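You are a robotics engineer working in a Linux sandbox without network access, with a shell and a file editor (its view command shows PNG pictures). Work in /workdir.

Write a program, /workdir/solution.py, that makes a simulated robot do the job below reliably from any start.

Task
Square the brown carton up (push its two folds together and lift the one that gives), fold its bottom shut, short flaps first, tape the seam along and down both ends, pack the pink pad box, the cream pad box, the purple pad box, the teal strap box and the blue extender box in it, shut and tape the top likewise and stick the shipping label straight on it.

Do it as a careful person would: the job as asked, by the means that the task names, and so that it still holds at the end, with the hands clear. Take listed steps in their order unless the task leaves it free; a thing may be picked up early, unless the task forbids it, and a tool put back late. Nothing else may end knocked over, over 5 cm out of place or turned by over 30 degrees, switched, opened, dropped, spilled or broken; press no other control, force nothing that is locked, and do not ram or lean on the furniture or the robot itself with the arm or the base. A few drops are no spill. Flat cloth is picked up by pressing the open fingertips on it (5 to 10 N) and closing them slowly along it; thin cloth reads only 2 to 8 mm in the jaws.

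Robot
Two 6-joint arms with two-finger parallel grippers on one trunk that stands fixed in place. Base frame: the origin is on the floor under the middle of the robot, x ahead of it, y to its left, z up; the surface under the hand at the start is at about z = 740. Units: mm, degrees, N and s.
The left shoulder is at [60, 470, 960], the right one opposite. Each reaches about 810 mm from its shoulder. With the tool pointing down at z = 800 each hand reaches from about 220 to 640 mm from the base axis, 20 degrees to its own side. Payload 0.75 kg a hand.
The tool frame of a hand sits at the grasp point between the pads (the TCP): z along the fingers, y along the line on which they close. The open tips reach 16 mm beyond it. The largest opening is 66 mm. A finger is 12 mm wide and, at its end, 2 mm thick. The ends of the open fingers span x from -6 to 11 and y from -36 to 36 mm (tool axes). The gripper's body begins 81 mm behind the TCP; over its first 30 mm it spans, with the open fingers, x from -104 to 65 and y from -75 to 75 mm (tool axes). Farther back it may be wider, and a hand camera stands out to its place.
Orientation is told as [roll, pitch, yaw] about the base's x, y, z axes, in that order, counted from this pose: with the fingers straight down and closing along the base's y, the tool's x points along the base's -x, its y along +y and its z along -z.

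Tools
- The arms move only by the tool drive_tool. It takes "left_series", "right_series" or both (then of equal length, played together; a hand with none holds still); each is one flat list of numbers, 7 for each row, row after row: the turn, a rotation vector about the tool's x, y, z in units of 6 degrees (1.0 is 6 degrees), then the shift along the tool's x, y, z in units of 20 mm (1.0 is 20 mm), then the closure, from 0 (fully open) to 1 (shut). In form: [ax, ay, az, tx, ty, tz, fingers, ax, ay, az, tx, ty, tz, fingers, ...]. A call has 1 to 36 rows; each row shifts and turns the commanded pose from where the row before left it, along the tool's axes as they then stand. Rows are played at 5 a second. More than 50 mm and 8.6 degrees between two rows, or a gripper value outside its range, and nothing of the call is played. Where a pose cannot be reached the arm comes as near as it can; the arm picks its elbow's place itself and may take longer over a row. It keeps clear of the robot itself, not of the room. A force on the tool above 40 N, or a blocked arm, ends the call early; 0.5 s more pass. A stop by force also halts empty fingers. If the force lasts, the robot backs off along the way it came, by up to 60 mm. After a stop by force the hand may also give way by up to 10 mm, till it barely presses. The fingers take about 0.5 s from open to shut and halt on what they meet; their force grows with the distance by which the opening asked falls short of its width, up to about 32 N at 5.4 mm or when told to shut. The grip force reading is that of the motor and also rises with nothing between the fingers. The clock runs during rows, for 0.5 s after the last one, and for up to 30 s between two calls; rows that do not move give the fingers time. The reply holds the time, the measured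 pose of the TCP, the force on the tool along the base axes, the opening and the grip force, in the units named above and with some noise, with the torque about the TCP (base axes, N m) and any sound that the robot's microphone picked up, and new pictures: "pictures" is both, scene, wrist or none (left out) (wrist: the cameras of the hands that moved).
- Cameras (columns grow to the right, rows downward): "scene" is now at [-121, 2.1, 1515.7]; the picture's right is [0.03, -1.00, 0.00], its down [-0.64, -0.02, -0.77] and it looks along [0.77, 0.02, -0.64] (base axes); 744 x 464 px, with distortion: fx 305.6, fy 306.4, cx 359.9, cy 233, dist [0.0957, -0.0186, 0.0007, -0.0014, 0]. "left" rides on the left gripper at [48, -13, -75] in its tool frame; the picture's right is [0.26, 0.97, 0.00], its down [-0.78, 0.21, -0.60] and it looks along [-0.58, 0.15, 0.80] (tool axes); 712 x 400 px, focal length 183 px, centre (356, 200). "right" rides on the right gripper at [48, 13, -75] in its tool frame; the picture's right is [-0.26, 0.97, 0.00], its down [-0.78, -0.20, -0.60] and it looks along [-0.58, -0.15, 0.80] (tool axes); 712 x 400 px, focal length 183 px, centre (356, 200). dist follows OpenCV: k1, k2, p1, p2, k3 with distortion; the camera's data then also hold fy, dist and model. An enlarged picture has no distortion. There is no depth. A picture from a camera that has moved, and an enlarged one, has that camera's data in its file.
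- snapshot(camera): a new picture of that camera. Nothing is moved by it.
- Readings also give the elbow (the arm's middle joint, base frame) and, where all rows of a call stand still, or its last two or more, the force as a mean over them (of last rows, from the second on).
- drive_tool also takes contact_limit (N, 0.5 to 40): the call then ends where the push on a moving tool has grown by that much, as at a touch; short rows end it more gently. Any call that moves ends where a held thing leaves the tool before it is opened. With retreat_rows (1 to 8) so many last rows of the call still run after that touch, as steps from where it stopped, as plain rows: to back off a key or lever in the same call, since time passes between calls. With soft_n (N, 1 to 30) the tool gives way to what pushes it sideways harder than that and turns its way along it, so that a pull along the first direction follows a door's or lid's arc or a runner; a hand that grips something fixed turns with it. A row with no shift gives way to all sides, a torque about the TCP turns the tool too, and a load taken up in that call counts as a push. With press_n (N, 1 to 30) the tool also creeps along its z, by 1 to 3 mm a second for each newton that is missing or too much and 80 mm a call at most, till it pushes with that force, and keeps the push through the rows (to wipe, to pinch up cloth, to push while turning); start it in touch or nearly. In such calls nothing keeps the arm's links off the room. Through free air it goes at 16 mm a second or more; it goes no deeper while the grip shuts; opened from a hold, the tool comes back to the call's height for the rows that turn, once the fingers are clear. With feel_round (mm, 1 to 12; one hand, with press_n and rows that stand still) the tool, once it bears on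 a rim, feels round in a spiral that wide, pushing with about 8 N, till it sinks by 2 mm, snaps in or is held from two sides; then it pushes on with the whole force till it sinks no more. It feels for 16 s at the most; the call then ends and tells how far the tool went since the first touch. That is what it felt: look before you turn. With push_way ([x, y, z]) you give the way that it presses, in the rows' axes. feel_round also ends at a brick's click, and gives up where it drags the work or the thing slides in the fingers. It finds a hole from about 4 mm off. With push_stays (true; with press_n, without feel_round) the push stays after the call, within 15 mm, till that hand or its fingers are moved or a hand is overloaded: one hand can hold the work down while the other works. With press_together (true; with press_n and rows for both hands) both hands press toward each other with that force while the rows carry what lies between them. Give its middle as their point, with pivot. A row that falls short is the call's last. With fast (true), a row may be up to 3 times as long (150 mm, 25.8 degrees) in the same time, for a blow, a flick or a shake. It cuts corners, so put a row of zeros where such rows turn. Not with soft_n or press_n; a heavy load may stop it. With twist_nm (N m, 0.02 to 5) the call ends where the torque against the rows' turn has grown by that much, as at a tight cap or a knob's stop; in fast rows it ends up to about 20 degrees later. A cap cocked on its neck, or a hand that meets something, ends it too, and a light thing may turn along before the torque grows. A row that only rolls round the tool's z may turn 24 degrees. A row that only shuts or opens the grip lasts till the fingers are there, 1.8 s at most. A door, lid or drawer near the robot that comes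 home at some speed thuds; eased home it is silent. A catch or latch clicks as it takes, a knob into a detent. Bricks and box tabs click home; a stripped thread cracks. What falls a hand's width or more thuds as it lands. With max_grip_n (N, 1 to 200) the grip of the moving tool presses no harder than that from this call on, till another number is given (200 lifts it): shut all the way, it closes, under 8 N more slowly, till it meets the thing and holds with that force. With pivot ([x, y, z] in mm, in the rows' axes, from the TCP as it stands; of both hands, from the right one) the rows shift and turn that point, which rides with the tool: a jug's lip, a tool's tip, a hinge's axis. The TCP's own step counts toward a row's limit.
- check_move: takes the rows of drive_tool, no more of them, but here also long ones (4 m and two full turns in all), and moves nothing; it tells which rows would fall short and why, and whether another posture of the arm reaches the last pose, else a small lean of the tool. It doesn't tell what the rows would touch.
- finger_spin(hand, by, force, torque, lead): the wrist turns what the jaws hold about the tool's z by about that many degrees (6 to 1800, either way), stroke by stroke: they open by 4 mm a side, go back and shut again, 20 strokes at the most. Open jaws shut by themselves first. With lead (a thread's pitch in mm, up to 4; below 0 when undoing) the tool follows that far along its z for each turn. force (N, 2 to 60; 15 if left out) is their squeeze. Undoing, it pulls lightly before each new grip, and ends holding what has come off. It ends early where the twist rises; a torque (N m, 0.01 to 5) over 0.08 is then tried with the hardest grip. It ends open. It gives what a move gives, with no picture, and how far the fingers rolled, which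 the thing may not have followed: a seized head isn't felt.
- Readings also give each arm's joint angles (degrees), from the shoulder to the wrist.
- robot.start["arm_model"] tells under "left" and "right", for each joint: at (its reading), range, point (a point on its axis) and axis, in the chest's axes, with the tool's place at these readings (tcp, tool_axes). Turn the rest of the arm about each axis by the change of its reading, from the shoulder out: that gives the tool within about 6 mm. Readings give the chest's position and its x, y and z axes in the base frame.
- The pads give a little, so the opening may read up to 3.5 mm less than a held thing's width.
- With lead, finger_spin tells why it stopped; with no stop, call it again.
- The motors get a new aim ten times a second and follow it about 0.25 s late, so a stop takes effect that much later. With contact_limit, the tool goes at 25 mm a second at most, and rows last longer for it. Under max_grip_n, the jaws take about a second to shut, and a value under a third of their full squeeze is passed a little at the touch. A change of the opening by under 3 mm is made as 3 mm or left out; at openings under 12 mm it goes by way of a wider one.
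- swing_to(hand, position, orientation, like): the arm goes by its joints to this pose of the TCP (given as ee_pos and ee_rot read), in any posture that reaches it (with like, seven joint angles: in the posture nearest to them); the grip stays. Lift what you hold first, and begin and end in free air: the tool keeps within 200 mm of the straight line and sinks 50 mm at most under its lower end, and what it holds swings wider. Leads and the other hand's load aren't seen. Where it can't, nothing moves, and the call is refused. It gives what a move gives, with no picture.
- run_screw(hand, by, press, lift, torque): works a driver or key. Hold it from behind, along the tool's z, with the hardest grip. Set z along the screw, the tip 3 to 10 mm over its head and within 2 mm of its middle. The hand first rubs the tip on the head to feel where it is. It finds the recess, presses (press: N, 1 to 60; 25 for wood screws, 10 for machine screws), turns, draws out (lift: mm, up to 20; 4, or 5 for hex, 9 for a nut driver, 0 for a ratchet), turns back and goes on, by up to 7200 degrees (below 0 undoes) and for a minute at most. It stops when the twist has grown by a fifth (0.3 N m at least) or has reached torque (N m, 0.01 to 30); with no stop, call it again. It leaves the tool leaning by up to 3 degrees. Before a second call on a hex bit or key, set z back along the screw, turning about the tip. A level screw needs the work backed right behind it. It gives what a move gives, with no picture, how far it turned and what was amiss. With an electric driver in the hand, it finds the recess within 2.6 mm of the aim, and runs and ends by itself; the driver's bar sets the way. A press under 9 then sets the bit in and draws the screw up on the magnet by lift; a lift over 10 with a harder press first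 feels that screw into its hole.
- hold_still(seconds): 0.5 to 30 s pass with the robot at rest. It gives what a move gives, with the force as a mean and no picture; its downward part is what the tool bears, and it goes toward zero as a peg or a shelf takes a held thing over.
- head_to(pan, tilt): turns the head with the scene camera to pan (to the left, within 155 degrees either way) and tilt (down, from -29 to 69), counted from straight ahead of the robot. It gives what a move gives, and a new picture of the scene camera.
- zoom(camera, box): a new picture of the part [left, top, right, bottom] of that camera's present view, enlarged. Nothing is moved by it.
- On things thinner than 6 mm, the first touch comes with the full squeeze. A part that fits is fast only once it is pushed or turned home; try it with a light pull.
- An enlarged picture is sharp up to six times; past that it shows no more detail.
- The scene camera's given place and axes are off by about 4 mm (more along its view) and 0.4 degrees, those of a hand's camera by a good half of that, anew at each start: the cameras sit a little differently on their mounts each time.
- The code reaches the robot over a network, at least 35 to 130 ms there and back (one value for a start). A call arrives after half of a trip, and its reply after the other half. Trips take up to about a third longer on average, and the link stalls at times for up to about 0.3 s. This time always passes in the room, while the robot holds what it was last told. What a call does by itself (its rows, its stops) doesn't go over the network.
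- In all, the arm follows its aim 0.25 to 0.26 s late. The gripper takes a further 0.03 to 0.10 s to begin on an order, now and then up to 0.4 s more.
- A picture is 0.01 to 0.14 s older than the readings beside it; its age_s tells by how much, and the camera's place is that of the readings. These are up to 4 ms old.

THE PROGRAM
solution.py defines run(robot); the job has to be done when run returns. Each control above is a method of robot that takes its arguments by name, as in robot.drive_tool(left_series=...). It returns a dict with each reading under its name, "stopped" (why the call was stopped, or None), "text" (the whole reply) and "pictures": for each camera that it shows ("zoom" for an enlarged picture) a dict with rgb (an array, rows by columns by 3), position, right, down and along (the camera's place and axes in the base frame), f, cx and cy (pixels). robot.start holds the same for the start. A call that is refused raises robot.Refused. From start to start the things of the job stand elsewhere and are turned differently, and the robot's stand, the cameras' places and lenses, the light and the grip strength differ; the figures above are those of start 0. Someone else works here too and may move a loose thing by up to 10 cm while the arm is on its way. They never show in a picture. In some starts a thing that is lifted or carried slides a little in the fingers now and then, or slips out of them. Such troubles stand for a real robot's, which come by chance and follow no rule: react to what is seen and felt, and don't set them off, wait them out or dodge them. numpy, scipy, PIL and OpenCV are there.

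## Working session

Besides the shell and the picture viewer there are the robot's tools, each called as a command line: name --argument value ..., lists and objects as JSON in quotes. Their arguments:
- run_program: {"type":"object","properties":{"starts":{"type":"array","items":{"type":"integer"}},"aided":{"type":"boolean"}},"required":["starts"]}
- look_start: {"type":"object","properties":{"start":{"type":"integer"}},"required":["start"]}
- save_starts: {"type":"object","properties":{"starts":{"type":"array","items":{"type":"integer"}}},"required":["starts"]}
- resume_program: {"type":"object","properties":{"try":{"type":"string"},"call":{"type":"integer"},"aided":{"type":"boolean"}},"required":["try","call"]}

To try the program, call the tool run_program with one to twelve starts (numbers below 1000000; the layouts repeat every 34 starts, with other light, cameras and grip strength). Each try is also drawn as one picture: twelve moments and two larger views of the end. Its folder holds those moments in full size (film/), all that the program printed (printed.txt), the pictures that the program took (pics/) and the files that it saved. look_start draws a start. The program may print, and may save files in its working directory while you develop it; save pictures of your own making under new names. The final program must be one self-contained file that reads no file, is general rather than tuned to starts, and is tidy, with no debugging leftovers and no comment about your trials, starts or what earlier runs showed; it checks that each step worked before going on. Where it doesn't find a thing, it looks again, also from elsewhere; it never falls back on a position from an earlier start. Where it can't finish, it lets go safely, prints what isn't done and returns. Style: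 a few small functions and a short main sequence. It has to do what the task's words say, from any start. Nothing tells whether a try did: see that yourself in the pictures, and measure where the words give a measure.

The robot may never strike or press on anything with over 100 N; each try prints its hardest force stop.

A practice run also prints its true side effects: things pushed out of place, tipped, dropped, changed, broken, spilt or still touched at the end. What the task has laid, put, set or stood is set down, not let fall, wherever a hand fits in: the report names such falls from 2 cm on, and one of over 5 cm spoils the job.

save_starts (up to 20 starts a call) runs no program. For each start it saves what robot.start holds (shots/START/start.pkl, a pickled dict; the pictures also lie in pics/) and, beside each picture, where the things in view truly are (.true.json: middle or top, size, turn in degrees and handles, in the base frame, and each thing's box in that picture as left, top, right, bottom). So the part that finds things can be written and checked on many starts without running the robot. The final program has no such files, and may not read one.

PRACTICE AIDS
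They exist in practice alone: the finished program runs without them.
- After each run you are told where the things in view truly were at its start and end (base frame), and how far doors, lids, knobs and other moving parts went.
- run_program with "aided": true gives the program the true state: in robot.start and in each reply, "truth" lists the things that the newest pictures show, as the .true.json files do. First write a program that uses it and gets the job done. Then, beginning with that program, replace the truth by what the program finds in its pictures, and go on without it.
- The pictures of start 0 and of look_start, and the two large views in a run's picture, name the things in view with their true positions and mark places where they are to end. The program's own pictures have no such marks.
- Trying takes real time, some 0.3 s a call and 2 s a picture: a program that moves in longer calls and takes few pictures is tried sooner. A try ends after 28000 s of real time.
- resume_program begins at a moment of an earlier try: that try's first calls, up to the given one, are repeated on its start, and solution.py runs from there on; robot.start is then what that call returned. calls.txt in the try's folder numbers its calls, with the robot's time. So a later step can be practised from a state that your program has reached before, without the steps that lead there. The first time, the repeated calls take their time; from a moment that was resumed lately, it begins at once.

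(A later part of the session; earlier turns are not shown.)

```bash
cd /workdir && cat dev/core.py
```

```text
"""Erect a carton, tape its bottom, pack it, tape its top and label it.

Lengths are in mm, angles in degrees. A pose is (position, rotation matrix) in the base frame.
"""
import cv2
import numpy as np
from scipy.optimize import least_squares
from scipy.spatial.transform import Rotation

HANDS = ("left", "right")
X, Y, Z = np.eye(3)
TABLE, FREE_AIR = 740.0, 1080.0
DOWN = np.diag([-1.0, 1.0, -1.0])
SHOULDER = {"left": np.array([60.0, 470.0, 960.0]), "right": np.array([60.0, -470.0, 960.0])}
MIRROR = {"left": np.array([-1, 1, 1, -1, 1, -1]), "right": np.ones(6)}
JOINT_RANGE = np.array([[-175, -104, 2, -175, -105, -175], [175, 70, 178, 175, 126, 175]])
OPEN, SHUT = 0.0, 1.0


class Failed(Exception):
    """A step of the job could not be done."""


# ---------------------------------------------------------------- geometry

def vec(*values):
    return np.array(values, float)


def norm(v):
    return float(np.linalg.norm(v))


def unit(v):
    return np.asarray(v, float) / norm(v)


def sin(deg):
    return np.sin(np.radians(deg))


def cos(deg):
    return np.cos(np.radians(deg))


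def wrap(deg, period=360):
    return (deg + period / 2) % period - period / 2


def heading(v):
    return float(np.degrees(np.arctan2(v[1], v[0])))


def spin(rotvec):
    return cv2.Rodrigues(np.radians(np.asarray(rotvec, float)))[0]


def turn(axis, deg):
    return spin(unit(axis) * deg)


def rotvec(R):
    return Rotation.from_matrix(R).as_rotvec(degrees=True)


def aim(z, y):
    """Tool axes with the fingers along z, closing as nearly as possible along y."""
    z = unit(z)
    y = unit(y - np.dot(y, z) * z)
    return np.column_stack([np.cross(y, z), y, z])


def between(a, b, share):
    return a[0] + (b[0] - a[0]) * share, a[1] @ spin(rotvec(a[1].T @ b[1]) * share)


def forward(hand, q):
    R = turn(Z, q[0]) @ turn(Y, q[1])
    elbow = SHOULDER[hand] + R @ vec(60, 0, 300)
    R = R @ turn(Y, q[2])
    wrist = elbow + 300 * R[:, 2]
    R = R @ turn(Z, q[3]) @ turn(Y, q[4]) @ turn(Z, q[5])
    return wrist + 200 * R[:, 2], R


def inverse(hand, p, R, flipped=False):
    """Joint angles for a pose; out of reach, those of the stretched arm."""
    w = p - 200 * R[:, 2] - SHOULDER[hand]
    upper, fore = np.hypot(60, 300), 300.0
    d = min(norm(w), upper + fore - 0.01)
    lean = np.degrees(np.arctan2(np.hypot(w[0], w[1]), w[2]))
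    shoulder = lean - np.degrees(np.arccos((upper**2 + d**2 - fore**2) / (2 * upper * d)) + np.arctan2(60, 300))
    forearm = lean + np.degrees(np.arccos((fore**2 + d**2 - upper**2) / (2 * fore * d)))
    M = (turn(Z, heading(w)) @ turn(Y, forearm)).T @ R
    roll, pitch, twist = heading(M[:, 2]), np.degrees(np.arccos(np.clip(M[2, 2], -1, 1))), heading([-M[2, 0], M[2, 1]])
    if flipped:
        roll, pitch, twist = wrap(roll + 180), -pitch, wrap(twist + 180)
    return vec(heading(w), shoulder, forearm - shoulder, roll, pitch, twist)


def slack(hand, p, R, flipped=False):
    """Degrees left to the nearest joint limit, to the stretched elbow or to the straight wrist."""
    q = inverse(hand, p, R, flipped)
    return min((q - JOINT_RANGE[0]).min(), (JOINT_RANGE[1] - q).min(), q[2] - 20, abs(q[4]) - 5)


def ease(hand, way, flipped):
    """The least slack along straight lines through some poses."""
    poses = [between(a, b, k / 6) for a, b in zip(way, way[1:]) for k in range(6)] + [way[-1][:2]]
    jump = np.abs(np.diff([inverse(hand, *pose, flipped) for pose in poses], axis=0)).max(initial=0)
    return min(slack(hand, *pose, flipped) for pose in poses) - max(0, jump - 60)


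def rising(hand, pose, flipped):
    """Poses from this one up into the free air, with the wrist held still."""
    q, path = inverse(hand, *pose[:2], flipped), [pose[:2]]
    while path[-1][0][2] < FREE_AIR and len(path) < 16:
        slopes = np.column_stack([forward(hand, q + d)[0] - path[-1][0] for d in np.eye(6)[:3]])
        back = unit((SHOULDER[hand] - path[-1][0]) * vec(1, 1, 0)) * np.interp(path[-1][0][2], [900, 1100], [4, 16])
        step = np.linalg.solve(slopes, 32 * Z + back)
        q[:3] += step / max(1, np.abs(step).max() / 7)
        path.append(forward(hand, q))
    return path


# ---------------------------------------------------------------- the robot

class Arm:
    """One arm: its calibration, its last reading and the pose that it is told to hold."""

    def __init__(self, hand):
        self.hand = hand
        self.errors = np.zeros(15)  # joint zeros, place of the base, turn and shift of the camera
        self.closure, self.sense = OPEN, np.zeros(6)

    def update(self, reply):
        get = lambda name: np.array(reply[f"{self.hand}_{name}"], float)
        self.read = get("ee_pos"), Rotation.from_euler("xyz", get("ee_rot"), degrees=True).as_matrix() @ DOWN
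        self.joints = np.delete(get("joint angles"), 2) * MIRROR[self.hand]
        self.force, self.width = get("force"), float(get("gripper_width"))
        self.flipped = self.joints[4] < 0

    def corrected(self, read, joints, errors):
        (p0, R0), (p1, R1) = forward(self.hand, joints), forward(self.hand, joints + errors[:6])
        return read[0] + p1 - p0 + errors[6:9], R1 @ R0.T @ read[1]

    @property
    def pose(self):
        return self.corrected(self.read, self.joints, self.errors)

    def rest(self):
        """Takes the measured pose as the commanded one, as the robot does after a stop."""
        self.told, self.goal, self.aimed = self.read, self.pose, self.joints

    def order(self, p, R, flipped):
        """What to ask for, against zero errors, sag and friction, so that the tool truly gets to (p, R)."""
        q = inverse(self.hand, p - self.errors[6:9], R, flipped) - self.errors[:6]
        self.sense = np.clip(self.sense + (q - self.aimed) / 0.15, -1, 1)
        self.goal, self.aimed = (p, R), q
        height = lambda q: (lambda p, R: p[2] - 100 * R[2, 2])(*forward(self.hand, q))
        lever = np.array([height(q) - height(q + d) for d in np.eye(6)]) / np.radians(1000)
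        sag = vec(0, 3, 0, 3.3, 3.3, 0) * lever + vec(0, -0.2, 0.5, 0, 0, 0)
        friction = vec(0.2, 0.35 + 1.25 * abs(lever[1]), 0.45, 0.18, 0.2, 0.2)
        return forward(self.hand, q - sag + friction * self.sense)


class Rig:
    """Moves the arms to true poses in the base frame and takes calibrated pictures."""

    def __init__(self, robot):
        self.robot = robot
        self.arms = {hand: Arm(hand) for hand in HANDS}
        self.left, self.right = self.arms.values()
        self.scene_errors = np.zeros(6)
        self.scene, self.white = None, {}
        for arm in self.arms.values():
            arm.update(robot.start)
            arm.rest()

    def call(self, name, **args):
        reply = getattr(self.robot, name)(**args)
        if "left_ee_pos" in reply:
            for arm in self.arms.values():
                arm.update(reply)
        return reply

    def swing(self, arm, p, R, flipped=False):
        p, R = arm.order(p, R, flipped)
        like = np.insert(inverse(arm.hand, p, R, flipped) * MIRROR[arm.hand], 2, 0)
        angles = Rotation.from_matrix(R @ DOWN).as_euler("xyz", degrees=True)
        reply = self.call("swing_to", hand=arm.hand, position=p.tolist(), orientation=angles.tolist(), like=like.tolist())
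        arm.told = p, R
        if reply["stopped"]:
            arm.rest()
        return not reply["stopped"]

    def play(self, paths, **options):
        """Plays one pose a row for each arm in paths. Tells whether it got through unstopped."""
        count = max(map(len, paths.values()))
        for first in range(0, count, 36):
            series = {}
            for arm, path in paths.items():
                rows = series[f"{arm.hand}_series"] = []
                for i in range(first, min(count, first + 36)):
                    p, R, *closure = path[min(i, len(path) - 1)]
                    arm.closure = closure[0] if closure else arm.closure
                    p, R = arm.order(p, R, arm.flipped)
                    shift, twist = arm.told[1].T @ (p - arm.told[0]), rotvec(arm.told[1].T @ R)
                    shift, twist = shift / max(1, norm(shift) / 49.5), twist / max(1, norm(twist) / 8.5)
                    arm.told = arm.told[0] + arm.told[1] @ shift, arm.told[1] @ spin(twist)
                    rows += [*(twist / 6).tolist(), *(shift / 20).tolist(), float(arm.closure)]
            reply = self.call("drive_tool", **series, **options)
            if reply["stopped"] or "out of reach" in reply["text"]:
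                for arm in paths:
                    arm.rest()
                return False
        return True

    def move(self, ways, step=40, **options):
        """Takes each arm along straight lines through its list of poses, all in time with each other."""
        paths = {arm: [arm.goal] for arm in ways}
        for leg in range(max(map(len, ways.values()))):
            ends = {arm: way[min(leg, len(way) - 1)] for arm, way in ways.items()}
            starts = {arm: path[-1] for arm, path in paths.items()}
            rows = max(max(norm(ends[a][0] - starts[a][0]) / step, norm(rotvec(starts[a][1].T @ ends[a][1])) / 7.5) for a in ways)
            rows = max(1, int(np.ceil(rows)))
            for arm, end in ends.items():
                paths[arm] += [(*between(starts[arm], end, (i + 1) / rows), *end[2:]) for i in range(rows)]
        return self.play({arm: path[1:] for arm, path in paths.items()}, **options)

    def go(self, arm, *way, **options):
        return self.move({arm: way}, **options)

    def shift(self, arm, by, **options):
        return self.go(arm, (arm.goal[0] + by, arm.goal[1]), **options)

    def leave(self, *arms):
        """Lifts the arms into the free air."""
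        paths = {arm: rising(arm.hand, arm.goal, arm.flipped)[1:] for arm in arms if arm.goal[0][2] < FREE_AIR}
        if paths:
            self.play(paths)

    def enter(self, ways):
        """Brings each arm from above to the first of its poses, in the posture that suits them all."""
        self.leave(*ways)
        paths = {}
        for arm, way in ways.items():
            flipped = ease(arm.hand, way, True) > ease(arm.hand, way, False)
            paths[arm] = [(*pose, *way[0][2:]) for pose in rising(arm.hand, way[0], flipped)[::-1]]
            self.swing(arm, *paths[arm][0][:2], flipped)
        return self.play(paths)

    def settle(self, targets, within=1.5, tries=4):
        """Leads the command past the target till the soft joints have truly brought the tool there."""
        for _ in range(tries):
            off = {arm: (p - arm.pose[0], rotvec(R @ arm.pose[1].T)) for arm, (p, R) in targets.items()}
            paths = {arm: [(arm.goal[0] + 0.8 * d, spin(0.8 * w) @ arm.goal[1])] * 2
                     for arm, (d, w) in off.items() if norm(d) > within or norm(w) > within}
            if not paths:
                break
            self.play(paths)

    def grip(self, arm, closure, **options):
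        self.play({arm: [(*arm.goal, closure)] * 3}, **options)
        return arm.width

    def look_ahead(self):
        self.scene = View(self, "scene", self.call("head_to", pan=0, tilt=45)["pictures"]["scene"])
        return self.scene

    def snap(self, camera):
        return View(self, camera, self.call("snapshot", camera=camera)["pictures"][camera])

    def zoom(self, points, view=None, margin=0.12):
        """An enlarged picture of the part of a camera's view that holds these points."""
        view = view or self.scene
        pixels, size = view.project(points), np.array(view.rgb.shape[1::-1])
        middle, span = (pixels.max(0) + pixels.min(0)) / 2, np.ptp(pixels, axis=0)
        half = size / 2 * np.clip((span / size).max() * (1 + 2 * margin), 1 / 6, 0.9)
        middle = np.clip(middle, half, size - half)
        box = [int(round(c)) for c in (*(middle - half), *(middle + half))]
        return View(self, view.camera, self.call("zoom", camera=view.camera, box=box)["pictures"]["zoom"])


# ---------------------------------------------------------------- pictures

class View:
    """A picture, with its colours balanced and its camera put where it truly is."""

    def __init__(self, rig, camera, picture):
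        self.camera, self.rgb = camera, picture["rgb"]
        self.focal = vec(picture["f"], picture.get("fy", picture["f"]))
        self.centre = vec(picture["cx"], picture["cy"]) - 0.5
        self.dist = np.array(picture.get("dist", np.zeros(5)), float)
        axes = np.column_stack([picture["right"], picture["down"], picture["along"]])
        self.given = np.array(picture["position"], float), Rotation.from_matrix(axes).as_matrix()
        self.arm = rig.arms.get(camera)
        if self.arm:
            self.read, self.joints = self.arm.read, self.arm.joints
        self.place(self.arm.errors if self.arm else rig.scene_errors)
        if camera not in rig.white:
            rig.white[camera] = white_of(self.rgb)
        self.colour = cv2.GaussianBlur(self.rgb.astype(np.float32), (0, 0), 0.8) / rig.white[camera]

    def place(self, errors):
        p, R = self.given
        if self.arm:
            self.tool = self.arm.corrected(self.read, self.joints, errors)
            carry = self.tool[1] @ self.read[1].T
            p, R = self.tool[0] + carry @ (p - self.read[0]), carry @ R
        self.eye, self.axes = p + R @ errors[-3:], R @ spin(errors[-6:-3])

    def project(self, points):
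        local = (np.reshape(points, (-1, 3)) - self.eye) @ self.axes
        xy = local[:, :2] / np.maximum(local[:, 2:], 1.0)
        r2 = np.minimum((xy**2).sum(1, keepdims=True), 3.0)
        return self.centre + self.focal * xy * (1 + self.dist[0] * r2 + self.dist[1] * r2**2)

    def onto(self, pixels, z):
        """The points at height z that these pixels show."""
        xy = seen = (np.reshape(pixels, (-1, 2)) - self.centre) / self.focal
        for _ in range(6):
            r2 = (xy**2).sum(1, keepdims=True)
            xy = seen / (1 + self.dist[0] * r2 + self.dist[1] * r2**2)
        rays = np.c_[xy, np.ones(len(xy))] @ self.axes.T
        return self.eye + rays * (z - self.eye[2]) / np.minimum(rays[:, 2:], -1e-3)

    def sample(self, image, pixels):
        """Values of an image at these pixels; not a number outside it."""
        maps = np.reshape(pixels, (-1, np.shape(pixels)[-2], 2)).astype(np.float32)
        values = cv2.remap(image, maps[..., 0], maps[..., 1], cv2.INTER_LINEAR, borderValue=(np.nan,) * 3)
        return values.reshape(np.shape(pixels)[:-1] + image.shape[2:])


def white_of(rgb):
    """The camera's colour cast, from the grey room that fills most of a wide picture."""
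    pixels = cv2.blur(rgb.astype(np.float32), (5, 5)).reshape(-1, 3) + 1
    pixels = pixels[(pixels.mean(1) > np.percentile(pixels.mean(1), 50)) & (pixels.max(1) < 250)]
    tint = np.log(pixels / pixels[:, 1:2])
    grey = np.median(tint, axis=0)
    for reach in (0.2, 0.1, 0.05):
        near = np.abs(tint - grey).max(1) < reach
        grey = np.median(tint[near], axis=0) if near.any() else grey
    return (np.exp(grey) * np.median(pixels[near, 1] if near.any() else pixels[:, 1])).astype(np.float32)


def tints(colour):
    """Brightness, red against blue, and green against both."""
    r, g, b = np.moveaxis(np.log(np.maximum(colour, 0) + 0.02), -1, 0)
    return colour.max(-1), r - b, g - (r + b) / 2
```

```bash
cd /workdir && cat dev/vision.py dev/steps.py dev/dbg.py dev/build.py dev/see.sh
```

```text
def card_mask(view):
    """Where a picture shows bare brown card."""
    light, warm, green = tints(view.colour)
    return (light > 0.22) & (warm > 0.3) & (warm < 1.0) & (green > -0.03) & (green < 0.2)


def blobs(mask, least=40):
    """The outlines of a mask's patches in pixels, largest first."""
    mask = cv2.morphologyEx(mask.astype(np.uint8), cv2.MORPH_OPEN, np.ones((3, 3), np.uint8))
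    found = cv2.findContours(mask, cv2.RETR_EXTERNAL, cv2.CHAIN_APPROX_NONE)[0]
    return [c[:, 0].astype(float) for c in sorted(found, key=cv2.contourArea, reverse=True) if cv2.contourArea(c) >= least]


def rectangle(points):
    """Middle, heading of the long side, length and width of the least rectangle round some points."""
    middle, (a, b), angle = cv2.minAreaRect(points[:, :2].astype(np.float32))
    return np.array(middle), wrap(angle + (90 if b > a else 0), 180), max(a, b), min(a, b)


class Target:
    """How a kind of thing stands out in a picture: where it is, where it may be hidden, and a signal for its edges."""

    def __init__(self, view, mask, signal, hidden=None):
        self.view = view
        hidden = tints(view.colour)[0] < 0.2 if hidden is None else hidden
        self.layers = np.dstack([mask, hidden, signal]).astype(np.float32)


def card_target(view):
    return Target(view, card_mask(view), view.colour[..., 0] - view.colour[..., 2])


def outline(view, solids, spacing=7):
    """Points on the outline of some convex solids, as blends of two corners, with outward normals."""
    corners, first = np.vstack(solids), np.cumsum([0] + [len(s) for s in solids])
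    pixels = np.clip(view.project(corners), -3000, 3000)
    cover = np.zeros(view.rgb.shape[:2], np.uint8)
    rows = []
    for a, b in zip(first, first[1:]):
        hull = a + cv2.convexHull(pixels[a:b].astype(np.float32), returnPoints=False)[:, 0]
        cv2.fillConvexPoly(cover, np.round(pixels[hull] * 16).astype(np.int32), 1, shift=4)
        for i, j in zip(hull, np.roll(hull, -1)):
            side = pixels[j] - pixels[i]
            count = int(min(norm(side), 1500) / spacing)
            rows += [(i, j, (k + 0.5) / count, side[1] / norm(side), -side[0] / norm(side)) for k in range(count)]
    rows = np.reshape(rows, (-1, 5))
    blend = np.zeros((len(rows), len(corners)))
    blend[np.arange(len(rows)), rows[:, 0].astype(int)] = 1 - rows[:, 2]
    blend[np.arange(len(rows)), rows[:, 1].astype(int)] = rows[:, 2]
    if not len(rows):
        return blend, rows[:, 3:]
    beyond = view.project(blend @ corners)[:, None] + rows[:, None, 3:] * vec(2, 5)[:, None]
    free = view.sample(cover.astype(np.float32), beyond).max(1) < 0.5
    return blend[free], rows[free, 3:]


def find_edges(target, solids, reach):
    """Matches the solids' outline with the thing's edges in the picture, within reach pixels."""
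    blend, normals = outline(target.view, solids)
    if not len(blend):
        return blend, normals, normals, 0
    pixels = target.view.project(blend @ np.vstack(solids))
    steps = np.arange(-reach - 4, reach + 4.1, 0.5)
    mask, hidden, signal = np.moveaxis(target.view.sample(target.layers, pixels[:, None] + normals[:, None] * steps[:, None]), -1, 0)
    fall = np.nan_to_num(signal[:, 6:-10] - signal[:, 10:-6])
    plain = (mask[:, :-16] > 0.5) & (mask[:, 16:] < 0.5) & (hidden[:, 16:] < 0.5)
    score = np.where(plain, fall, 0) / (1 + (steps[8:-8] / reach) ** 2)
    best = score[:, 1:-1].argmax(1) + 1
    a, b, c = (fall[np.arange(len(best)), best + k] for k in (-1, 0, 1))
    offset = steps[8 + best] + 0.25 * np.clip((a - c) / np.minimum(a - 2 * b + c, -1e-6), -2, 2)
    good = score.max(1) > 0.02
    in_sight = good | (hidden[:, len(steps) // 2 + 8] < 0.5)
    return blend[good], normals[good], (pixels + normals * offset[:, None])[good], in_sight.sum()


def fit(targets, shape, start, spread, reaches=(25, 12, 6, 4), prepare=None, expected=None):
    """Adjusts the parameters of shape (a list of convex solids) till its outline lies on the edges seen.

    spread tells how far each may be from what is expected. Returns them, and the share of the
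    outline in sight that then matches, for each picture.
    """
    values, spread = np.array(start, float), np.array(spread, float)
    expected = values.copy() if expected is None else expected

    def misses(values):
        if prepare:
            prepare(values)
        corners = np.vstack(shape(values))
        return [((t.view.project(blend @ corners) - seen) * normals).sum(1) for t, (blend, normals, seen, _) in zip(targets, edges)]

    for reach in reaches:
        if prepare:
            prepare(values)
        edges = [find_edges(t, shape(values), reach) for t in targets]
        for _ in range(3):
            miss = np.concatenate(misses(values))
            slopes = np.column_stack([(np.concatenate(misses(values + d)) - miss) * 100 for d in np.diag(spread / 100)])
            scale = reach / 5
            weight = 0.3 / (scale**2 + miss**2)
            values += spread * np.linalg.solve((slopes.T * weight) @ slopes + np.eye(len(values)),
                                               -(slopes.T * weight) @ miss - (values - expected) / spread)
    return values, [(np.abs(m) < 2.5).sum() / max(e[3], 12) for m, e in zip(misses(values), edges)]


# ---------------------------------------------------------------- calibration

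def placed(solids, x, y, yaw, z=TABLE):
    R = turn(Z, yaw)
    return [s @ R.T + vec(x, y, z) for s in solids]


def flat_carton():
    """The upper faces of the flat carton. x runs from fold to fold, the raised one ahead."""
    def sheet(x0, x1, half, z0, z1):
        return np.array([(x, y, z) for x, z in ((x0, z0), (x1, z1)) for y in (-half, half)], float)
    return [sheet(-206, -35, 47, 7.5, 13.5), sheet(-202.5, -38, 133.5, 7.5, 13.5), sheet(-35, 206, 51, 13.5, 13.5),
            sheet(-32, 202.5, 137, 13.5, 13.5), sheet(-202.5, 32, 137, 3.5, 3.5), sheet(38, 202.5, 133.5, 3.5, 9.5)]


def park(rig, *arms):
    for arm in arms or rig.arms.values():
        side = np.sign(SHOULDER[arm.hand][1])
        rig.swing(arm, vec(220, 400 * side, 1090), turn(Z, -20 * side) @ DOWN)


def find_flat_carton(rig):
    """x, y and heading of the flat carton, and the enlarged picture that shows it."""
    view = rig.look_ahead()
    mask = card_mask(view) & (tints(view.colour)[0] > 0.5)
    for blob in blobs(mask, 1500):
        middle, yaw, length, width = rectangle(view.onto(blob, TABLE + 10))
        if abs(length - 412) < 50 and abs(width - 276) < 60:
            guess = [*middle, wrap(yaw + 90, 180) - 90]
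            target = card_target(rig.zoom(np.vstack(placed(flat_carton(), *guess))))
            place, match = fit([target], lambda v: placed(flat_carton(), *v), guess, [20, 20, 4], (45, 25, 12, 6))
            return place, target
    raise Failed("the flat carton was not found")


def survey_poses(arm, middle):
    """Four unlike postures from which a hand's camera sees a place on the table."""
    out = (middle - SHOULDER[arm.hand]) * vec(1, 1, 0)
    ahead, side = unit(out), np.cross(Z, unit(out))
    for back, aside, height, twist in ((30, 0, 270, 0), (50, 120, 240, 50), (140, 0, 340, 0), (50, -110, 240, -50)):
        p = middle - (back + 0.85 * max(0, norm(out) - 560)) * ahead + aside * side + height * Z
        yield p, aim(middle - p, side) @ turn(Z, twist) @ turn(Y, 10)


def calibrate(rig):
    """Finds the joints' zero errors and the cameras' mounting errors from many views of the flat carton."""
    place, target = find_flat_carton(rig)
    targets = [target]
    for arm in rig.arms.values():
        for pose in survey_poses(arm, vec(*place[:2], TABLE)):
            rig.swing(arm, *pose)
            targets.append(card_target(rig.snap(arm.hand)))
        park(rig, arm)
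    parts = {"scene": slice(3, 9), "left": slice(9, 24), "right": slice(24, 39)}

    def prepare(values):
        for t in targets:
            t.view.place(values[parts[t.view.camera]])

    arm_spread = [2, 0.7, 0.7, 3, 2, 3, 3, 3, 1.5, 0.25, 0.25, 0.25, 2, 2, 2]
    values, match = fit(targets, lambda v: placed(flat_carton(), *v[:3]), [*place] + [0] * 36,
                        [20, 20, 3, 0.4, 0.4, 0.4, 4, 4, 6] + 2 * arm_spread, (45, 30, 20, 12, 6, 4, 3), prepare)
    rig.scene_errors, rig.left.errors, rig.right.errors = (values[part] for part in parts.values())
    rig.scene.place(rig.scene_errors)
    for arm in rig.arms.values():
        arm.goal = arm.pose
    return values[:3], match


# ---------------------------------------------------------------- handling the carton

LONG, WIDE, DEEP, FLAP = 123.5, 88.5, 50.5, 86.5  # the carton's outer half sizes, and a flap's length


def tip(p, R, *closure):
    """The pose that puts the fingertips at p."""
    return (p - 16 * R[:, 2], R, *closure)


def clasp(arm, middle, R, swing, gap):
    """Open fingertips on this hand's end wall. R's x runs to the right end; swing leans the hand from straight down toward R's y."""
    inward = R[:, 0] * (1 if arm.hand == "left" else -1)
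    along = R @ vec(0, sin(swing), -cos(swing))
    z, x = sin(83) * inward + cos(83) * along, sin(83) * along - cos(83) * inward
    return tip(middle - (LONG + 2 + gap) * inward, aim(z, np.cross(z, x)), OPEN)


def fork(arm, rim, R, inset, across, height, twist=0.0):
    """An open hand that reaches in, nearly level, over its end of the carton.

    The left hand has the near long flap between its fingers, the right hand the far one. The inner finger is
    inset from the end, across from the seam and height over the rim; twist raises the outer finger.
    """
    R = R @ turn(Z, 0 if arm.hand == "left" else 180)
    level = turn(Y, 22) @ turn(X, -twist)
    inner = vec(inset - LONG, across, height + 8)
    return tip(rim + R @ (inner - 33 * level[:, 1]), R @ aim(level[:, 0], level[:, 1]), OPEN)
import json, time, pickle
np.set_printoptions(precision=1,suppress=True,linewidth=200)
class DRig(Rig):
    def __init__(s,robot):
        s.n=0; s.truth={}; s.seen=[]; s.reply=robot.start; s.note(robot.start); super().__init__(robot)
    def note(s,r):
        if 'truth' in r: s.seen=[t['name'] for t in r['truth']]
        for t in r.get('truth',[]): s.truth[t['name']]=t
    def call(s,name,**kw):
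        r=super().call(name,**kw); s.n+=1; s.note(r)
        if 'left_ee_pos' in r:
            s.reply=r
            extra=[l[:260] for l in r['text'].split('\n') if not l.startswith(('clock','left_','right_','chest','head pan','stops so far','left joints','right joints'))]
            if extra: print('  !',s.n,extra)
        return r
    def show(s,tag,*arms):
        print(f"[{s.n}] {tag}",*[f"{a.hand[0].upper()} p{a.pose[0]} e{a.pose[0]-a.goal[0]} er{rotvec(a.pose[1]@a.goal[1].T)} F{a.force.round()} w{a.width}" for a in arms or s.arms.values()])
    def carton(s,tag=''):
        T=s.truth; c=T.get('brown carton',{})
        print(f'[{s.n}]',tag,'C' if 'brown carton' in s.seen else 'C(old)',c.get('centre'),c.get('yaw'),c.get('tilt'),'in',T.get('brown carton inside',{}).get('top'),' '.join(f"{n[13:].replace(' flap','').replace('bottom','b').replace('top','t').replace(' ','.')}={T[n]['now']:.0f}" for n in sorted(s.seen) if 'now' in T[n]),*[T[n] for n in s.seen if 'tape' in n and 'gun' not in n])
    def peek(s,P,half=250):
        return s.zoom([P+half*d for d in (Y,-Y)],margin=0)
def savepic(name,rgb): cv2.imwrite(name,np.ascontiguousarray(rgb[:,:,::-1]))
def checkpoint(g,name,**state):
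    import copy
    d={k:v for k,v in g.__dict__.items() if k not in('robot','arms','left','right','scene','reply')}
    d['reply']={k:v for k,v in g.reply.items() if k!='pictures'}
    d['_arms']={h:dict(a.__dict__) for h,a in g.arms.items()}
    d['_scene']={k:v for k,v in g.scene.__dict__.items() if k not in('rgb','colour')}; d['_shape']=g.scene.rgb.shape
    pickle.dump((d,state),open(f'ck_{name}.pkl','wb')); open(f'ck_{name}.txt','w').write(f"{g.n} {g.reply['clock']}")
def restore(robot):
    import base64,zlib,io
    d,state=pickle.loads(zlib.decompress(base64.b64decode(CK)))
    g=DRig.__new__(DRig); g.__dict__.update(d); g.robot=robot
    g.arms={h:Arm(h) for h in HANDS}; g.left,g.right=g.arms.values()
    for h in HANDS: g.arms[h].__dict__.update(d['_arms'][h])
    g.scene=View.__new__(View); g.scene.__dict__.update(d['_scene']); g.scene.rgb=np.zeros(d['_shape'],np.uint8)
    return g,state
def ang(g):
    T=g.truth; c=T['brown carton']; return [(n[13:],T[n]['now']) for n in g.seen if n.endswith('wall')][:1], c['tilt'],c['centre'],c['yaw']
def flaps(g): return ' '.join(f"{n[13:].replace(' flap','').replace('bottom','b').replace('top','t').replace(' ','.')}={g.truth[n]['now']:.0f}" for n in sorted(g.seen) if 'now' in g.truth[n])
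"""build.py exp.py [rundir ckname]"""
import sys,base64,zlib,os
parts=['core','vision']+[p for p in ('steps',) if os.path.exists(f'/workdir/dev/{p}.py')]+['dbg']
s=''.join(open(f'/workdir/dev/{p}.py').read() for p in parts)+'\n'+open('/workdir/dev/'+sys.argv[1]).read()
if len(sys.argv)>2:
    s+='\nCK="'+base64.b64encode(zlib.compress(open(f'/workdir/runs/{sys.argv[2]}/ck_{sys.argv[3]}.pkl','rb').read())).decode()+'"\n'
    print('resume at',open(f'/workdir/runs/{sys.argv[2]}/ck_{sys.argv[3]}.txt').read())
open('/workdir/solution.py','w').write(s); compile(s,'s','exec'); print(len(s))
#!/bin/bash
# see.sh N [cols] [dir]: montage of the last N pictures of the newest run
d=${3:-$(ls -dt /workdir/runs/* | head -1)}
python3 /workdir/dev/mont.py /workdir/view/a.png ${2:-3} $(ls $d/pics/*.png | tail -$1)
echo $d
```

```bash
cd /workdir && for f in e8 e9 e11 e12 e13; do echo "### $f"; cat dev/$f.py; done; ls runs runs/029* runs/029*/film; cat dev/mont.py
```

```text
### e8
def ang(g):
    T=g.truth; c=T['brown carton']; return [(n[13:],T[n]['now']) for n in g.seen if n.endswith('wall')][:1], c['tilt'],c['centre'],c['yaw']
def run(robot):
    g,st=restore(robot); L,Rt=g.left,g.right; place=st['place']
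    C=vec(*place[:2],TABLE); u=turn(Z,place[2])@X; v=np.cross(Z,u)
    tl,tr=22,8
    RL=aim(-cos(tl)*Z+sin(tl)*u,v); RR=aim(-cos(tr)*Z-sin(tr)*u,-v)
    g.move({L:[tip(C-218*u+200*Z,RL),tip(C-218*u+20*Z,RL)],Rt:[(*tip(C+218*u-20*v+200*Z,RR),SHUT),tip(C+218*u-20*v+20*Z,RR)]}); g.peek(C,300)
    g.move({L:[tip(C-214*u+2*Z,RL)],Rt:[tip(C+216*u-20*v+5*Z,RR)]},step=10)
    g.settle({Rt:tip(C+216*u-20*v+5*Z,RR)})
    g.shift(Rt,-22*u,step=4); g.shift(Rt,-12*u,step=3)
    p0=Rt.pose[0]; push0=(p0-Rt.goal[0])@u; print('push',push0)
    def arc(th,push): return (p0+(170-push)*(cos(th)*u+sin(th)*Z)-170*(cos(2)*u+sin(2)*Z),RR)
    for a,b in ((3,10),(10,20),(20,35),(35,50)):
        g.play({Rt:[arc(t,np.interp(t,[8,25,40],[push0,4,0])) for t in np.arange(a,b,1 if a<10 else 2.5)]}); print(b,Rt.force,L.force,ang(g))
    g.peek(C+80*Z,300)
    checkpoint(g,'sq50',place=place,p0=p0)
    for t in (45,40,30,20,10):
        g.go(Rt,arc(t,0),step=6); print(t,Rt.force,ang(g))
    g.shift(Rt,20*u+10*Z); print(ang(g)); g.peek(C+80*Z,300)
### e9
def run(robot):
    g,st=restore(robot); L,Rt=g.left,g.right; place=st['place']; p0=st['p0']
    C=vec(*place[:2],TABLE); u=turn(Z,place[2])@X; v=np.cross(Z,u)
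    g.scene=g.look_ahead()
    t0=L.goal[0]+16*L.goal[1][:,2]
    H=p0+16*aim(-cos(8)*Z-sin(8)*u,-v)[:,2]-170*(cos(2)*u+sin(2)*Z)
    def right(th,push,tr,sh,deep=0): 
        R=aim(-cos(tr)*Z-sin(tr)*u,-v); fl=-cos(tr-18)*Z-sin(tr-18)*u
        return tip(H+sh*u+(170-push)*(cos(th)*u+sin(th)*Z)+deep*fl,R)
    def left(t,sh,dz): return tip(t0+sh*u+dz*Z,aim(-cos(t)*Z+sin(t)*u,v))
    ks=np.linspace(0,1,20)
    g.play({L:[left(22+28*k,85*k,min(6,30*k)) for k in ks],Rt:[right(50+40*k,0,8-33*k,85*k,8*k) for k in ks]}); print(ang(g)); g.show('90')
    g.play({Rt:[right(90+8*k,12*k,-25,85,8) for k in ks[::4]]}); print(ang(g)); g.show('pressed'); g.peek(C+80*Z,300)
    g.shift(L,-50*u+120*Z); print(ang(g))
    for top in (120,135,150,165):
        g.play({Rt:[right(t,12,-25,85,8) for t in np.arange(98,top+.1,3)]}); print('top',top,Rt.force,ang(g))
        if top==150: g.peek(C+80*Z,300)
        g.play({Rt:[right(t,12,-25,85,8) for t in np.arange(top,97,-3)]}); print(98,Rt.force,ang(g))
        if top>=150:
            g.play({Rt:[right(t,p,-25,85,8) for t,p in ((95,6),(92,0),(88,-3),(84,-6),(80,-9))]}); print(80,Rt.force,ang(g))
            if ang(g)[0][0][1]>83: break
            g.play({Rt:[right(t,p,-25,85,8) for t,p in ((82,-3),(84,3),(88,8),(92,12),(98,12))]}); print(98,Rt.force,ang(g))
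    g.shift(Rt,50*u+50*Z); print(ang(g)); g.call('hold_still',seconds=10); print(ang(g))
    g.peek(C+80*Z,300)
    checkpoint(g,'sq',place=place)
### e11
def run(robot):
    g,st=restore(robot); L,Rt=g.left,g.right
    M=vec(437,-145,TABLE+88.5); arms=(L,Rt)
    W=vec(400,-150,TABLE+137)
    def at(k,lift,gap=-12):
        rho=90*k; m=M+(W-M)*k; m[2]=TABLE+137*sin(rho)+88.5*cos(rho)+lift
        R=turn(Z,-95+20*k)
        return {a:clasp(a,m+R@turn(X,-rho)@vec(0,0,33),R,90-rho,gap) for a in arms}
    P=[at(0,8),at(0,16)]+[at(k,25) for k in np.linspace(0,1,19)]+[at(1,15)]
    ways={a:[at(0,0,25)[a]]+[p[a] for p in P] for a in arms}
    print([(ease(a.hand,ways[a],False),ease(a.hand,ways[a],True)) for a in arms])
    g.enter(ways); g.show('pre')
    g.move({a:[at(0,0)[a]] for a in arms},step=6); g.show('sq'); g.look_ahead(); g.peek(M,330); print(ang(g))
    g.play({a:[p[a] for p in P] for a in arms}); g.show('turned'); print(ang(g)); g.peek(W,330)
    g.play({a:[at(1,l)[a] for l in (10,6,3,0,-2)] for a in arms}); g.show('down'); print(ang(g))
    g.move({a:[at(1,-2,8)[a],at(1,10,30)[a]] for a in arms},step=5)
    g.leave(*arms); g.peek(W,330); print(ang(g),flaps(g))
    checkpoint(g,'up',W=W)
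### e12
def run(robot):
    g,st=restore(robot); L,Rt=g.left,g.right
    M=vec(437,-145,TABLE+125); R0=turn(Z,-95); arms=(L,Rt)
    def cl(arm,mid,al,fl,gap,c=0):
        inward = R0[:, 0] * (1 if arm.hand == "left" else -1); along=-Z
        z, x = sin(al) * inward + cos(al) * along, fl*(sin(al) * along - cos(al) * inward)
        return tip(mid - (LONG + 2 + gap) * inward, aim(z, np.cross(z, x)), c)
    g.look_ahead()
    def st(t):
        n=[n for n in g.seen if n.endswith('wall')][0]
        print(t,*[f"{a.pose[0][2]:.0f} e{a.pose[0]-a.goal[0]}" for a in arms],n[13:],g.truth[n]['centre'][2],g.truth[n]['now'],g.truth['brown carton']['centre'][2])
    for fl,als in ((1,(90,55,90,70,80,55)),(-1,(55,70,85,40))):
      g.enter({a:[cl(a,M,als[0],fl,25,0),cl(a,M,70,fl,0)] for a in arms})
      for al in als:
        m=M+(15*Z if fl<0 else 0)
        g.move({a:[cl(a,m,al,fl,10)] for a in arms},step=10)
        g.move({a:[cl(a,m,al,fl,-12)] for a in arms},step=4)
        g.move({a:[cl(a,m+25*Z,al,fl,-12)] for a in arms},step=3); st((al,fl))
        g.move({a:[cl(a,m,al,fl,-12),cl(a,m,al,fl,10)] for a in arms},step=5)
### e13
def run(robot):
    g,st=restore(robot); L,Rt=g.left,g.right; arms=(L,Rt)
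    rim=vec(402,-150,TABLE+137+50); R=turn(Z,-73); M=rim
    F=lambda a,*p: fork(a,rim,R,*p)
    def short(a,t): return F(a,3+52*sin(t)-3*cos(t),-39,52*cos(t)-10*cos(t))
    def shut(a,up): return [F(a,55,*p) for p in ((-39,up,0),(-39,up,35),(-10,up,35),(12,up,25),(31,up,4))]
    def raised(a,tw,h): return F(a,55,-35+66*cos(tw),h+66*sin(tw)*cos(22),-tw)
    ways={a:[short(a,t) for t in (-25,0,45,90)]+shut(a,0)+([raised(a,70,0)] if a is L else []) for a in arms}
    print([(round(ease(a.hand,ways[a],False)),round(ease(a.hand,ways[a],True))) for a in arms])
    g.enter(ways); g.look_ahead()
    def st(t): g.show(t); print('   ',flaps(g),ang(g)[1:]); g.peek(M,250)
    g.play({a:[short(a,t) for t in np.arange(-20,91,7.3)] for a in arms})
    g.move({L:[F(L,55,-39,-2)],Rt:[F(Rt,55,-39,-9)]},step=4); st('short')
    g.go(L,*shut(L,-2)[:3],step=6); st('half')
    g.go(L,*shut(L,-2)[3:],step=6); 
    g.go(L,*[raised(L,t,-3) for t in (0,20,45,70)],step=10); st('near')
    g.go(Rt,*shut(Rt,6),F(Rt,55,33,0),step=6); st('far')
    g.go(L,*[raised(L,t,-4) for t in (45,20,0)],step=10); st('both')
    g.go(Rt,F(Rt,45,33,25)); g.leave(Rt); st('left')
    checkpoint(g,'shut',rim=rim,R=R)
runs:
002_start1
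004_start0
005_start0
006_start6
007_start6
008_start6
009_start21
009_start6
009_start8
010_start6
011_start3
011_start6
012_start6
013_start6
014_start6
015_start6
016_start6
017_start6
018_start6
019_start6
020_start6
021_start6
022_start6
023_start6
024_start6
025_start6
026_start6
027_start6
028_start6
029_start6

runs/029_start6:
calls.txt
ck_shut.pkl
ck_shut.txt
film
film.png
pics
printed.txt
solution.py

runs/029_start6/film:
00_111s.png
01_111s.png
02_118s.png
03_118s.png
04_121s.png
05_121s.png
06_129s.png
07_129s.png
08_140s.png
09_140s.png
10_145s.png
11_145s.png
import sys
from PIL import Image, ImageDraw
out=sys.argv[1]; cols=int(sys.argv[2]); fs=sys.argv[3:]
ims=[Image.open(f).convert('RGB') for f in fs]
w=max(i.width for i in ims); h=max(i.height for i in ims)
sc=min(1,1600/(w*cols))
w2,h2=int(w*sc),int(h*sc)
W=Image.new('RGB',(w2*cols,h2*((len(ims)+cols-1)//cols)))
for k,(f,i) in enumerate(zip(fs,ims)):
    i=i.resize((int(i.width*sc),int(i.height*sc)),Image.LANCZOS); ImageDraw.Draw(i).text((2,2),f.split('/')[-1],fill=(255,255,0))
    W.paste(i,((k%cols)*w2,(k//cols)*h2))
W.save(out)
```

View /workdir/start0/pics/000_scene.png

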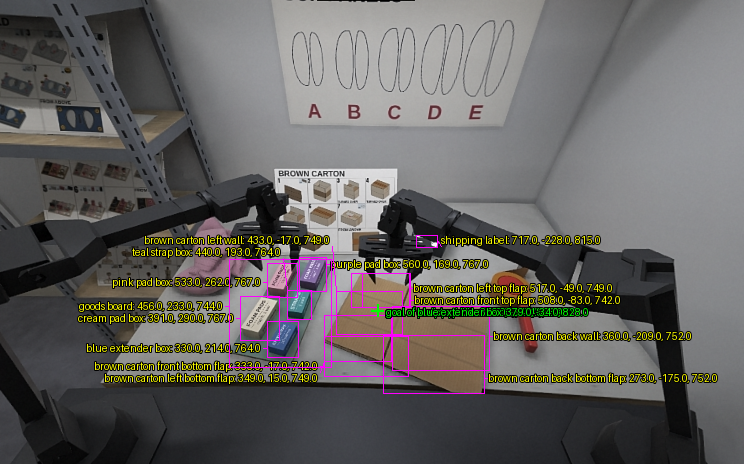

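```bash
cd /workdir && cat runs/029_start6/printed.txt | cut -c1-260; cat runs/028_start6/printed.txt | cut -c1-260; dev/see.sh 6 2 runs/029_start6
```

```text
[(-290, 10), (19, 9)]
[69] short L p[307.3 -94.1 947.1] e[-1.5 -2.7  8.1] er[-0.8 -0.8 -0.5] F[-2.  3.  6.] w66.0 R p[ 496.9 -209.7  931.8] e[ 1.6 -1.  -0.2] er[-0.  -0.2 -0.3] F[ 3. -2.  4.] w65.5
    back.b=-1 back.wall=88 front.b=1 left.b=85 left.t=-0 left.wall=92 right.b=8 right.t=0 right.wall=92 (90, [305.0, -173.0, 876.0], -49.0)
[71] half L p[342.  -91.3 964. ] e[-2.3 -3.3  7.4] er[-0.8 -0.1 -0.2] F[-9. 14.  7.] w65.5 R p[ 496.2 -208.3  930.6] e[ 0.9  0.4 -1.4] er[-0.  -0.1 -0.1] F[ 3. -2.  4.] w65.5
    back.b=-1 back.wall=88 front.b=1 left.b=85 left.wall=92 right.b=7 right.t=0 right.wall=92 (90, [309.0, -163.0, 876.0], -52.0)
[74] near L p[350.2 -68.3 972.3] e[-1.4 -2.2  5.6] er[-0.7 -0.3 -0.2] F[  8. -12.  -4.] w65.8 R p[ 495.2 -207.5  929.8] e[-0.1  1.2 -2.2] er[-0.   0.1 -0. ] F[-1. -1.  3.] w65.5
    back.b=-1 back.wall=88 front.b=-2 left.b=85 left.wall=92 right.b=7 right.t=0 right.wall=92 (90, [332.0, -110.0, 876.0], -61.0)
[76] far L p[349.7 -67.9 972.7] e[-1.9 -1.8  6. ] er[-0.7 -0.3 -0.2] F[  5. -10.  -4.] w65.8 R p[ 427.5 -229.8  941.7] e[ 1.1 -0.1  0.7] er[ 0.1 -0.1  0.1] F[2. 1. 3.] w65.5
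    back.b=-1 back.wall=88 front.b=-2 left.b=85 left.wall=92 right.b=7 right.t=0 right.wall=92 (90, [331.0, -109.0, 876.0], -61.0)
[78] both L p[382.2 -70.  955.6] e[ 6.5  0.9 18.6] er[-1.3 -2.  -0.1] F[-7. 13. 11.] w66.0 R p[ 427.4 -230.4  940.8] e[ 1.  -0.7 -0.1] er[ 0.   0.1 -0. ] F[ 0. -0.  5.] w65.8
    back.b=-3 back.wall=92 front.b=-1 left.b=80 left.wall=88 right.b=7 right.t=0 right.wall=88 (90, [326.0, -128.0, 876.0], -56.0)
[81] left L p[382.3 -71.  955.7] e[ 6.5 -0.1 18.7] er[-1.6 -1.5  0.2] F[-5. 10. 13.] w66.0 R p[ 387.3 -261.  1090. ] e[1.3 1.4 0.2] er[-0.2  0.   0.3] F[11.  2.  0.] w65.5
    back.b=-4 back.wall=92 front.b=-1 front.t=4 left.b=77 left.wall=88 right.b=7 right.wall=88 (90, [326.0, -129.0, 876.0], -55.0)
[(11, 1), (47, 17)]
[68] 90 L p[383.7 -81.5 953.8] e[2.5 0.6 9.4] er[-0.6 -0.7  0.4] F[ 4. -5. 11.] w0.0 R p[ 426.7 -220.5  949.3] e[ 3.9 -2.7  4.9] er[-0.2 -0.5 -0.5] F[ 4. -3.  9.] w0.0
back.b=-1 back.wall=92 front.b=-1 left.b=78 left.wall=88 right.b=84 right.t=0 right.wall=88
  back back.b=-1 back.wall=92 front.b=-1 left.b=38 left.wall=88 right.b=42 right.t=0 right.wall=88 ([311.0, -169.0, 876.0], -73.0)
[70] 110 L p[382.2 -82.6 936.4] e[ 1.3 -1.7 11.3] er[-0.8 -0.7 -0.4] F[ 15. -28.   6.] w0.0 R p[ 423.5 -218.8  931. ] e[0.4 0.3 5.8] er[ 0.4 -0.5 -0.1] F[ 2. -0. 10.] w0.0
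back.b=-2 back.wall=92 front.b=-1 left.b=94 left.wall=88 right.b=104 right.t=0 right.wall=88
  back back.b=-2 back.wall=92 front.b=-1 left.b=48 left.wall=88 right.b=53 right.t=0 right.wall=88 ([311.0, -169.0, 876.0], -72.0)
[72] 125 L p[379.2 -78.  919.4] e[-0.2 -2.1  7.7] er[-0.8 -0.6  0.1] F[ 15. -26.   5.] w0.0 R p[ 425.2 -220.5  915.7] e[0.5 3.6 4. ] er[ 0.3 -0.3  0. ] F[1. 3. 8.] w0.0
back.b=-2 back.wall=92 front.b=-1 left.b=112 left.wall=88 right.b=120 right.t=0 right.wall=88
  back back.b=-2 back.wall=92 front.b=-1 left.b=58 left.wall=88 right.b=63 right.t=0 right.wall=88 ([312.0, -170.0, 876.0], -72.0)
[74] 138 L p[377.7 -71.9 909. ] e[-0.1 -1.1  5.3] er[-0.7 -0.5  0.1] F[ 13. -26.   4.] w0.0 R p[ 425.3 -223.9  907.1] e[-0.9  5.3  3.4] er[ 0.7 -0.3  0.1] F[1. 3. 8.] w0.0
back.wall=92 front.b=-1 left.b=125 left.t=-0 left.wall=88 right.b=129 right.t=0 right.wall=88
  back back.b=-1 back.wall=92 front.b=-1 left.b=65 left.wall=88 right.b=70 right.t=0 right.wall=88 ([313.0, -170.0, 876.0], -72.0)
back.b=-1 back.wall=92 front.b=-1 left.b=65 left.t=-0 left.wall=88 right.b=70 right.wall=88
-8 -8
[81] long L p[ 353.5 -110.5  935.5] e[-17.8  44.1 -12.2] er[ 0.1 -0.1  0.1] F[-3.  7.  2.] w0.0
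back.b=-1 back.wall=93 front.b=-1 front.t=0 left.b=65 left.wall=87 right.b=70 right.wall=87 ([366.0, -105.0, 876.0], -92.0)
back.b=-1 back.wall=93 front.b=-1 left.b=65 left.wall=87 right.b=70 right.t=0 right.wall=87 ([367.0, -105.0, 876.0], -92.0)
-8 -19
[88] long R p[ 433.  -144.5  948.6] e[0.3 0.9 0.9] er[-0.  -0.2 -0. ] F[22. 12.  4.] w0.0
back.b=-1 back.wall=92 front.b=-1 front.t=0 left.b=65 left.wall=88 right.b=75 right.wall=88 ([365.0, -109.0, 876.0], -92.0)
  ! 91 ['right hand out of reach, approached as far as the arm can: row 3 (row 3: joint 5 at its end (1 is at the shoulder); short by 11.0 mm and 0.0 degrees)']
back.b=-1 back.wall=92 front.b=-1 left.b=65 left.wall=88 right.b=70 right.t=0 right.wall=88 ([365.0, -109.0, 876.0], -92.0)
runs/029_start6
```

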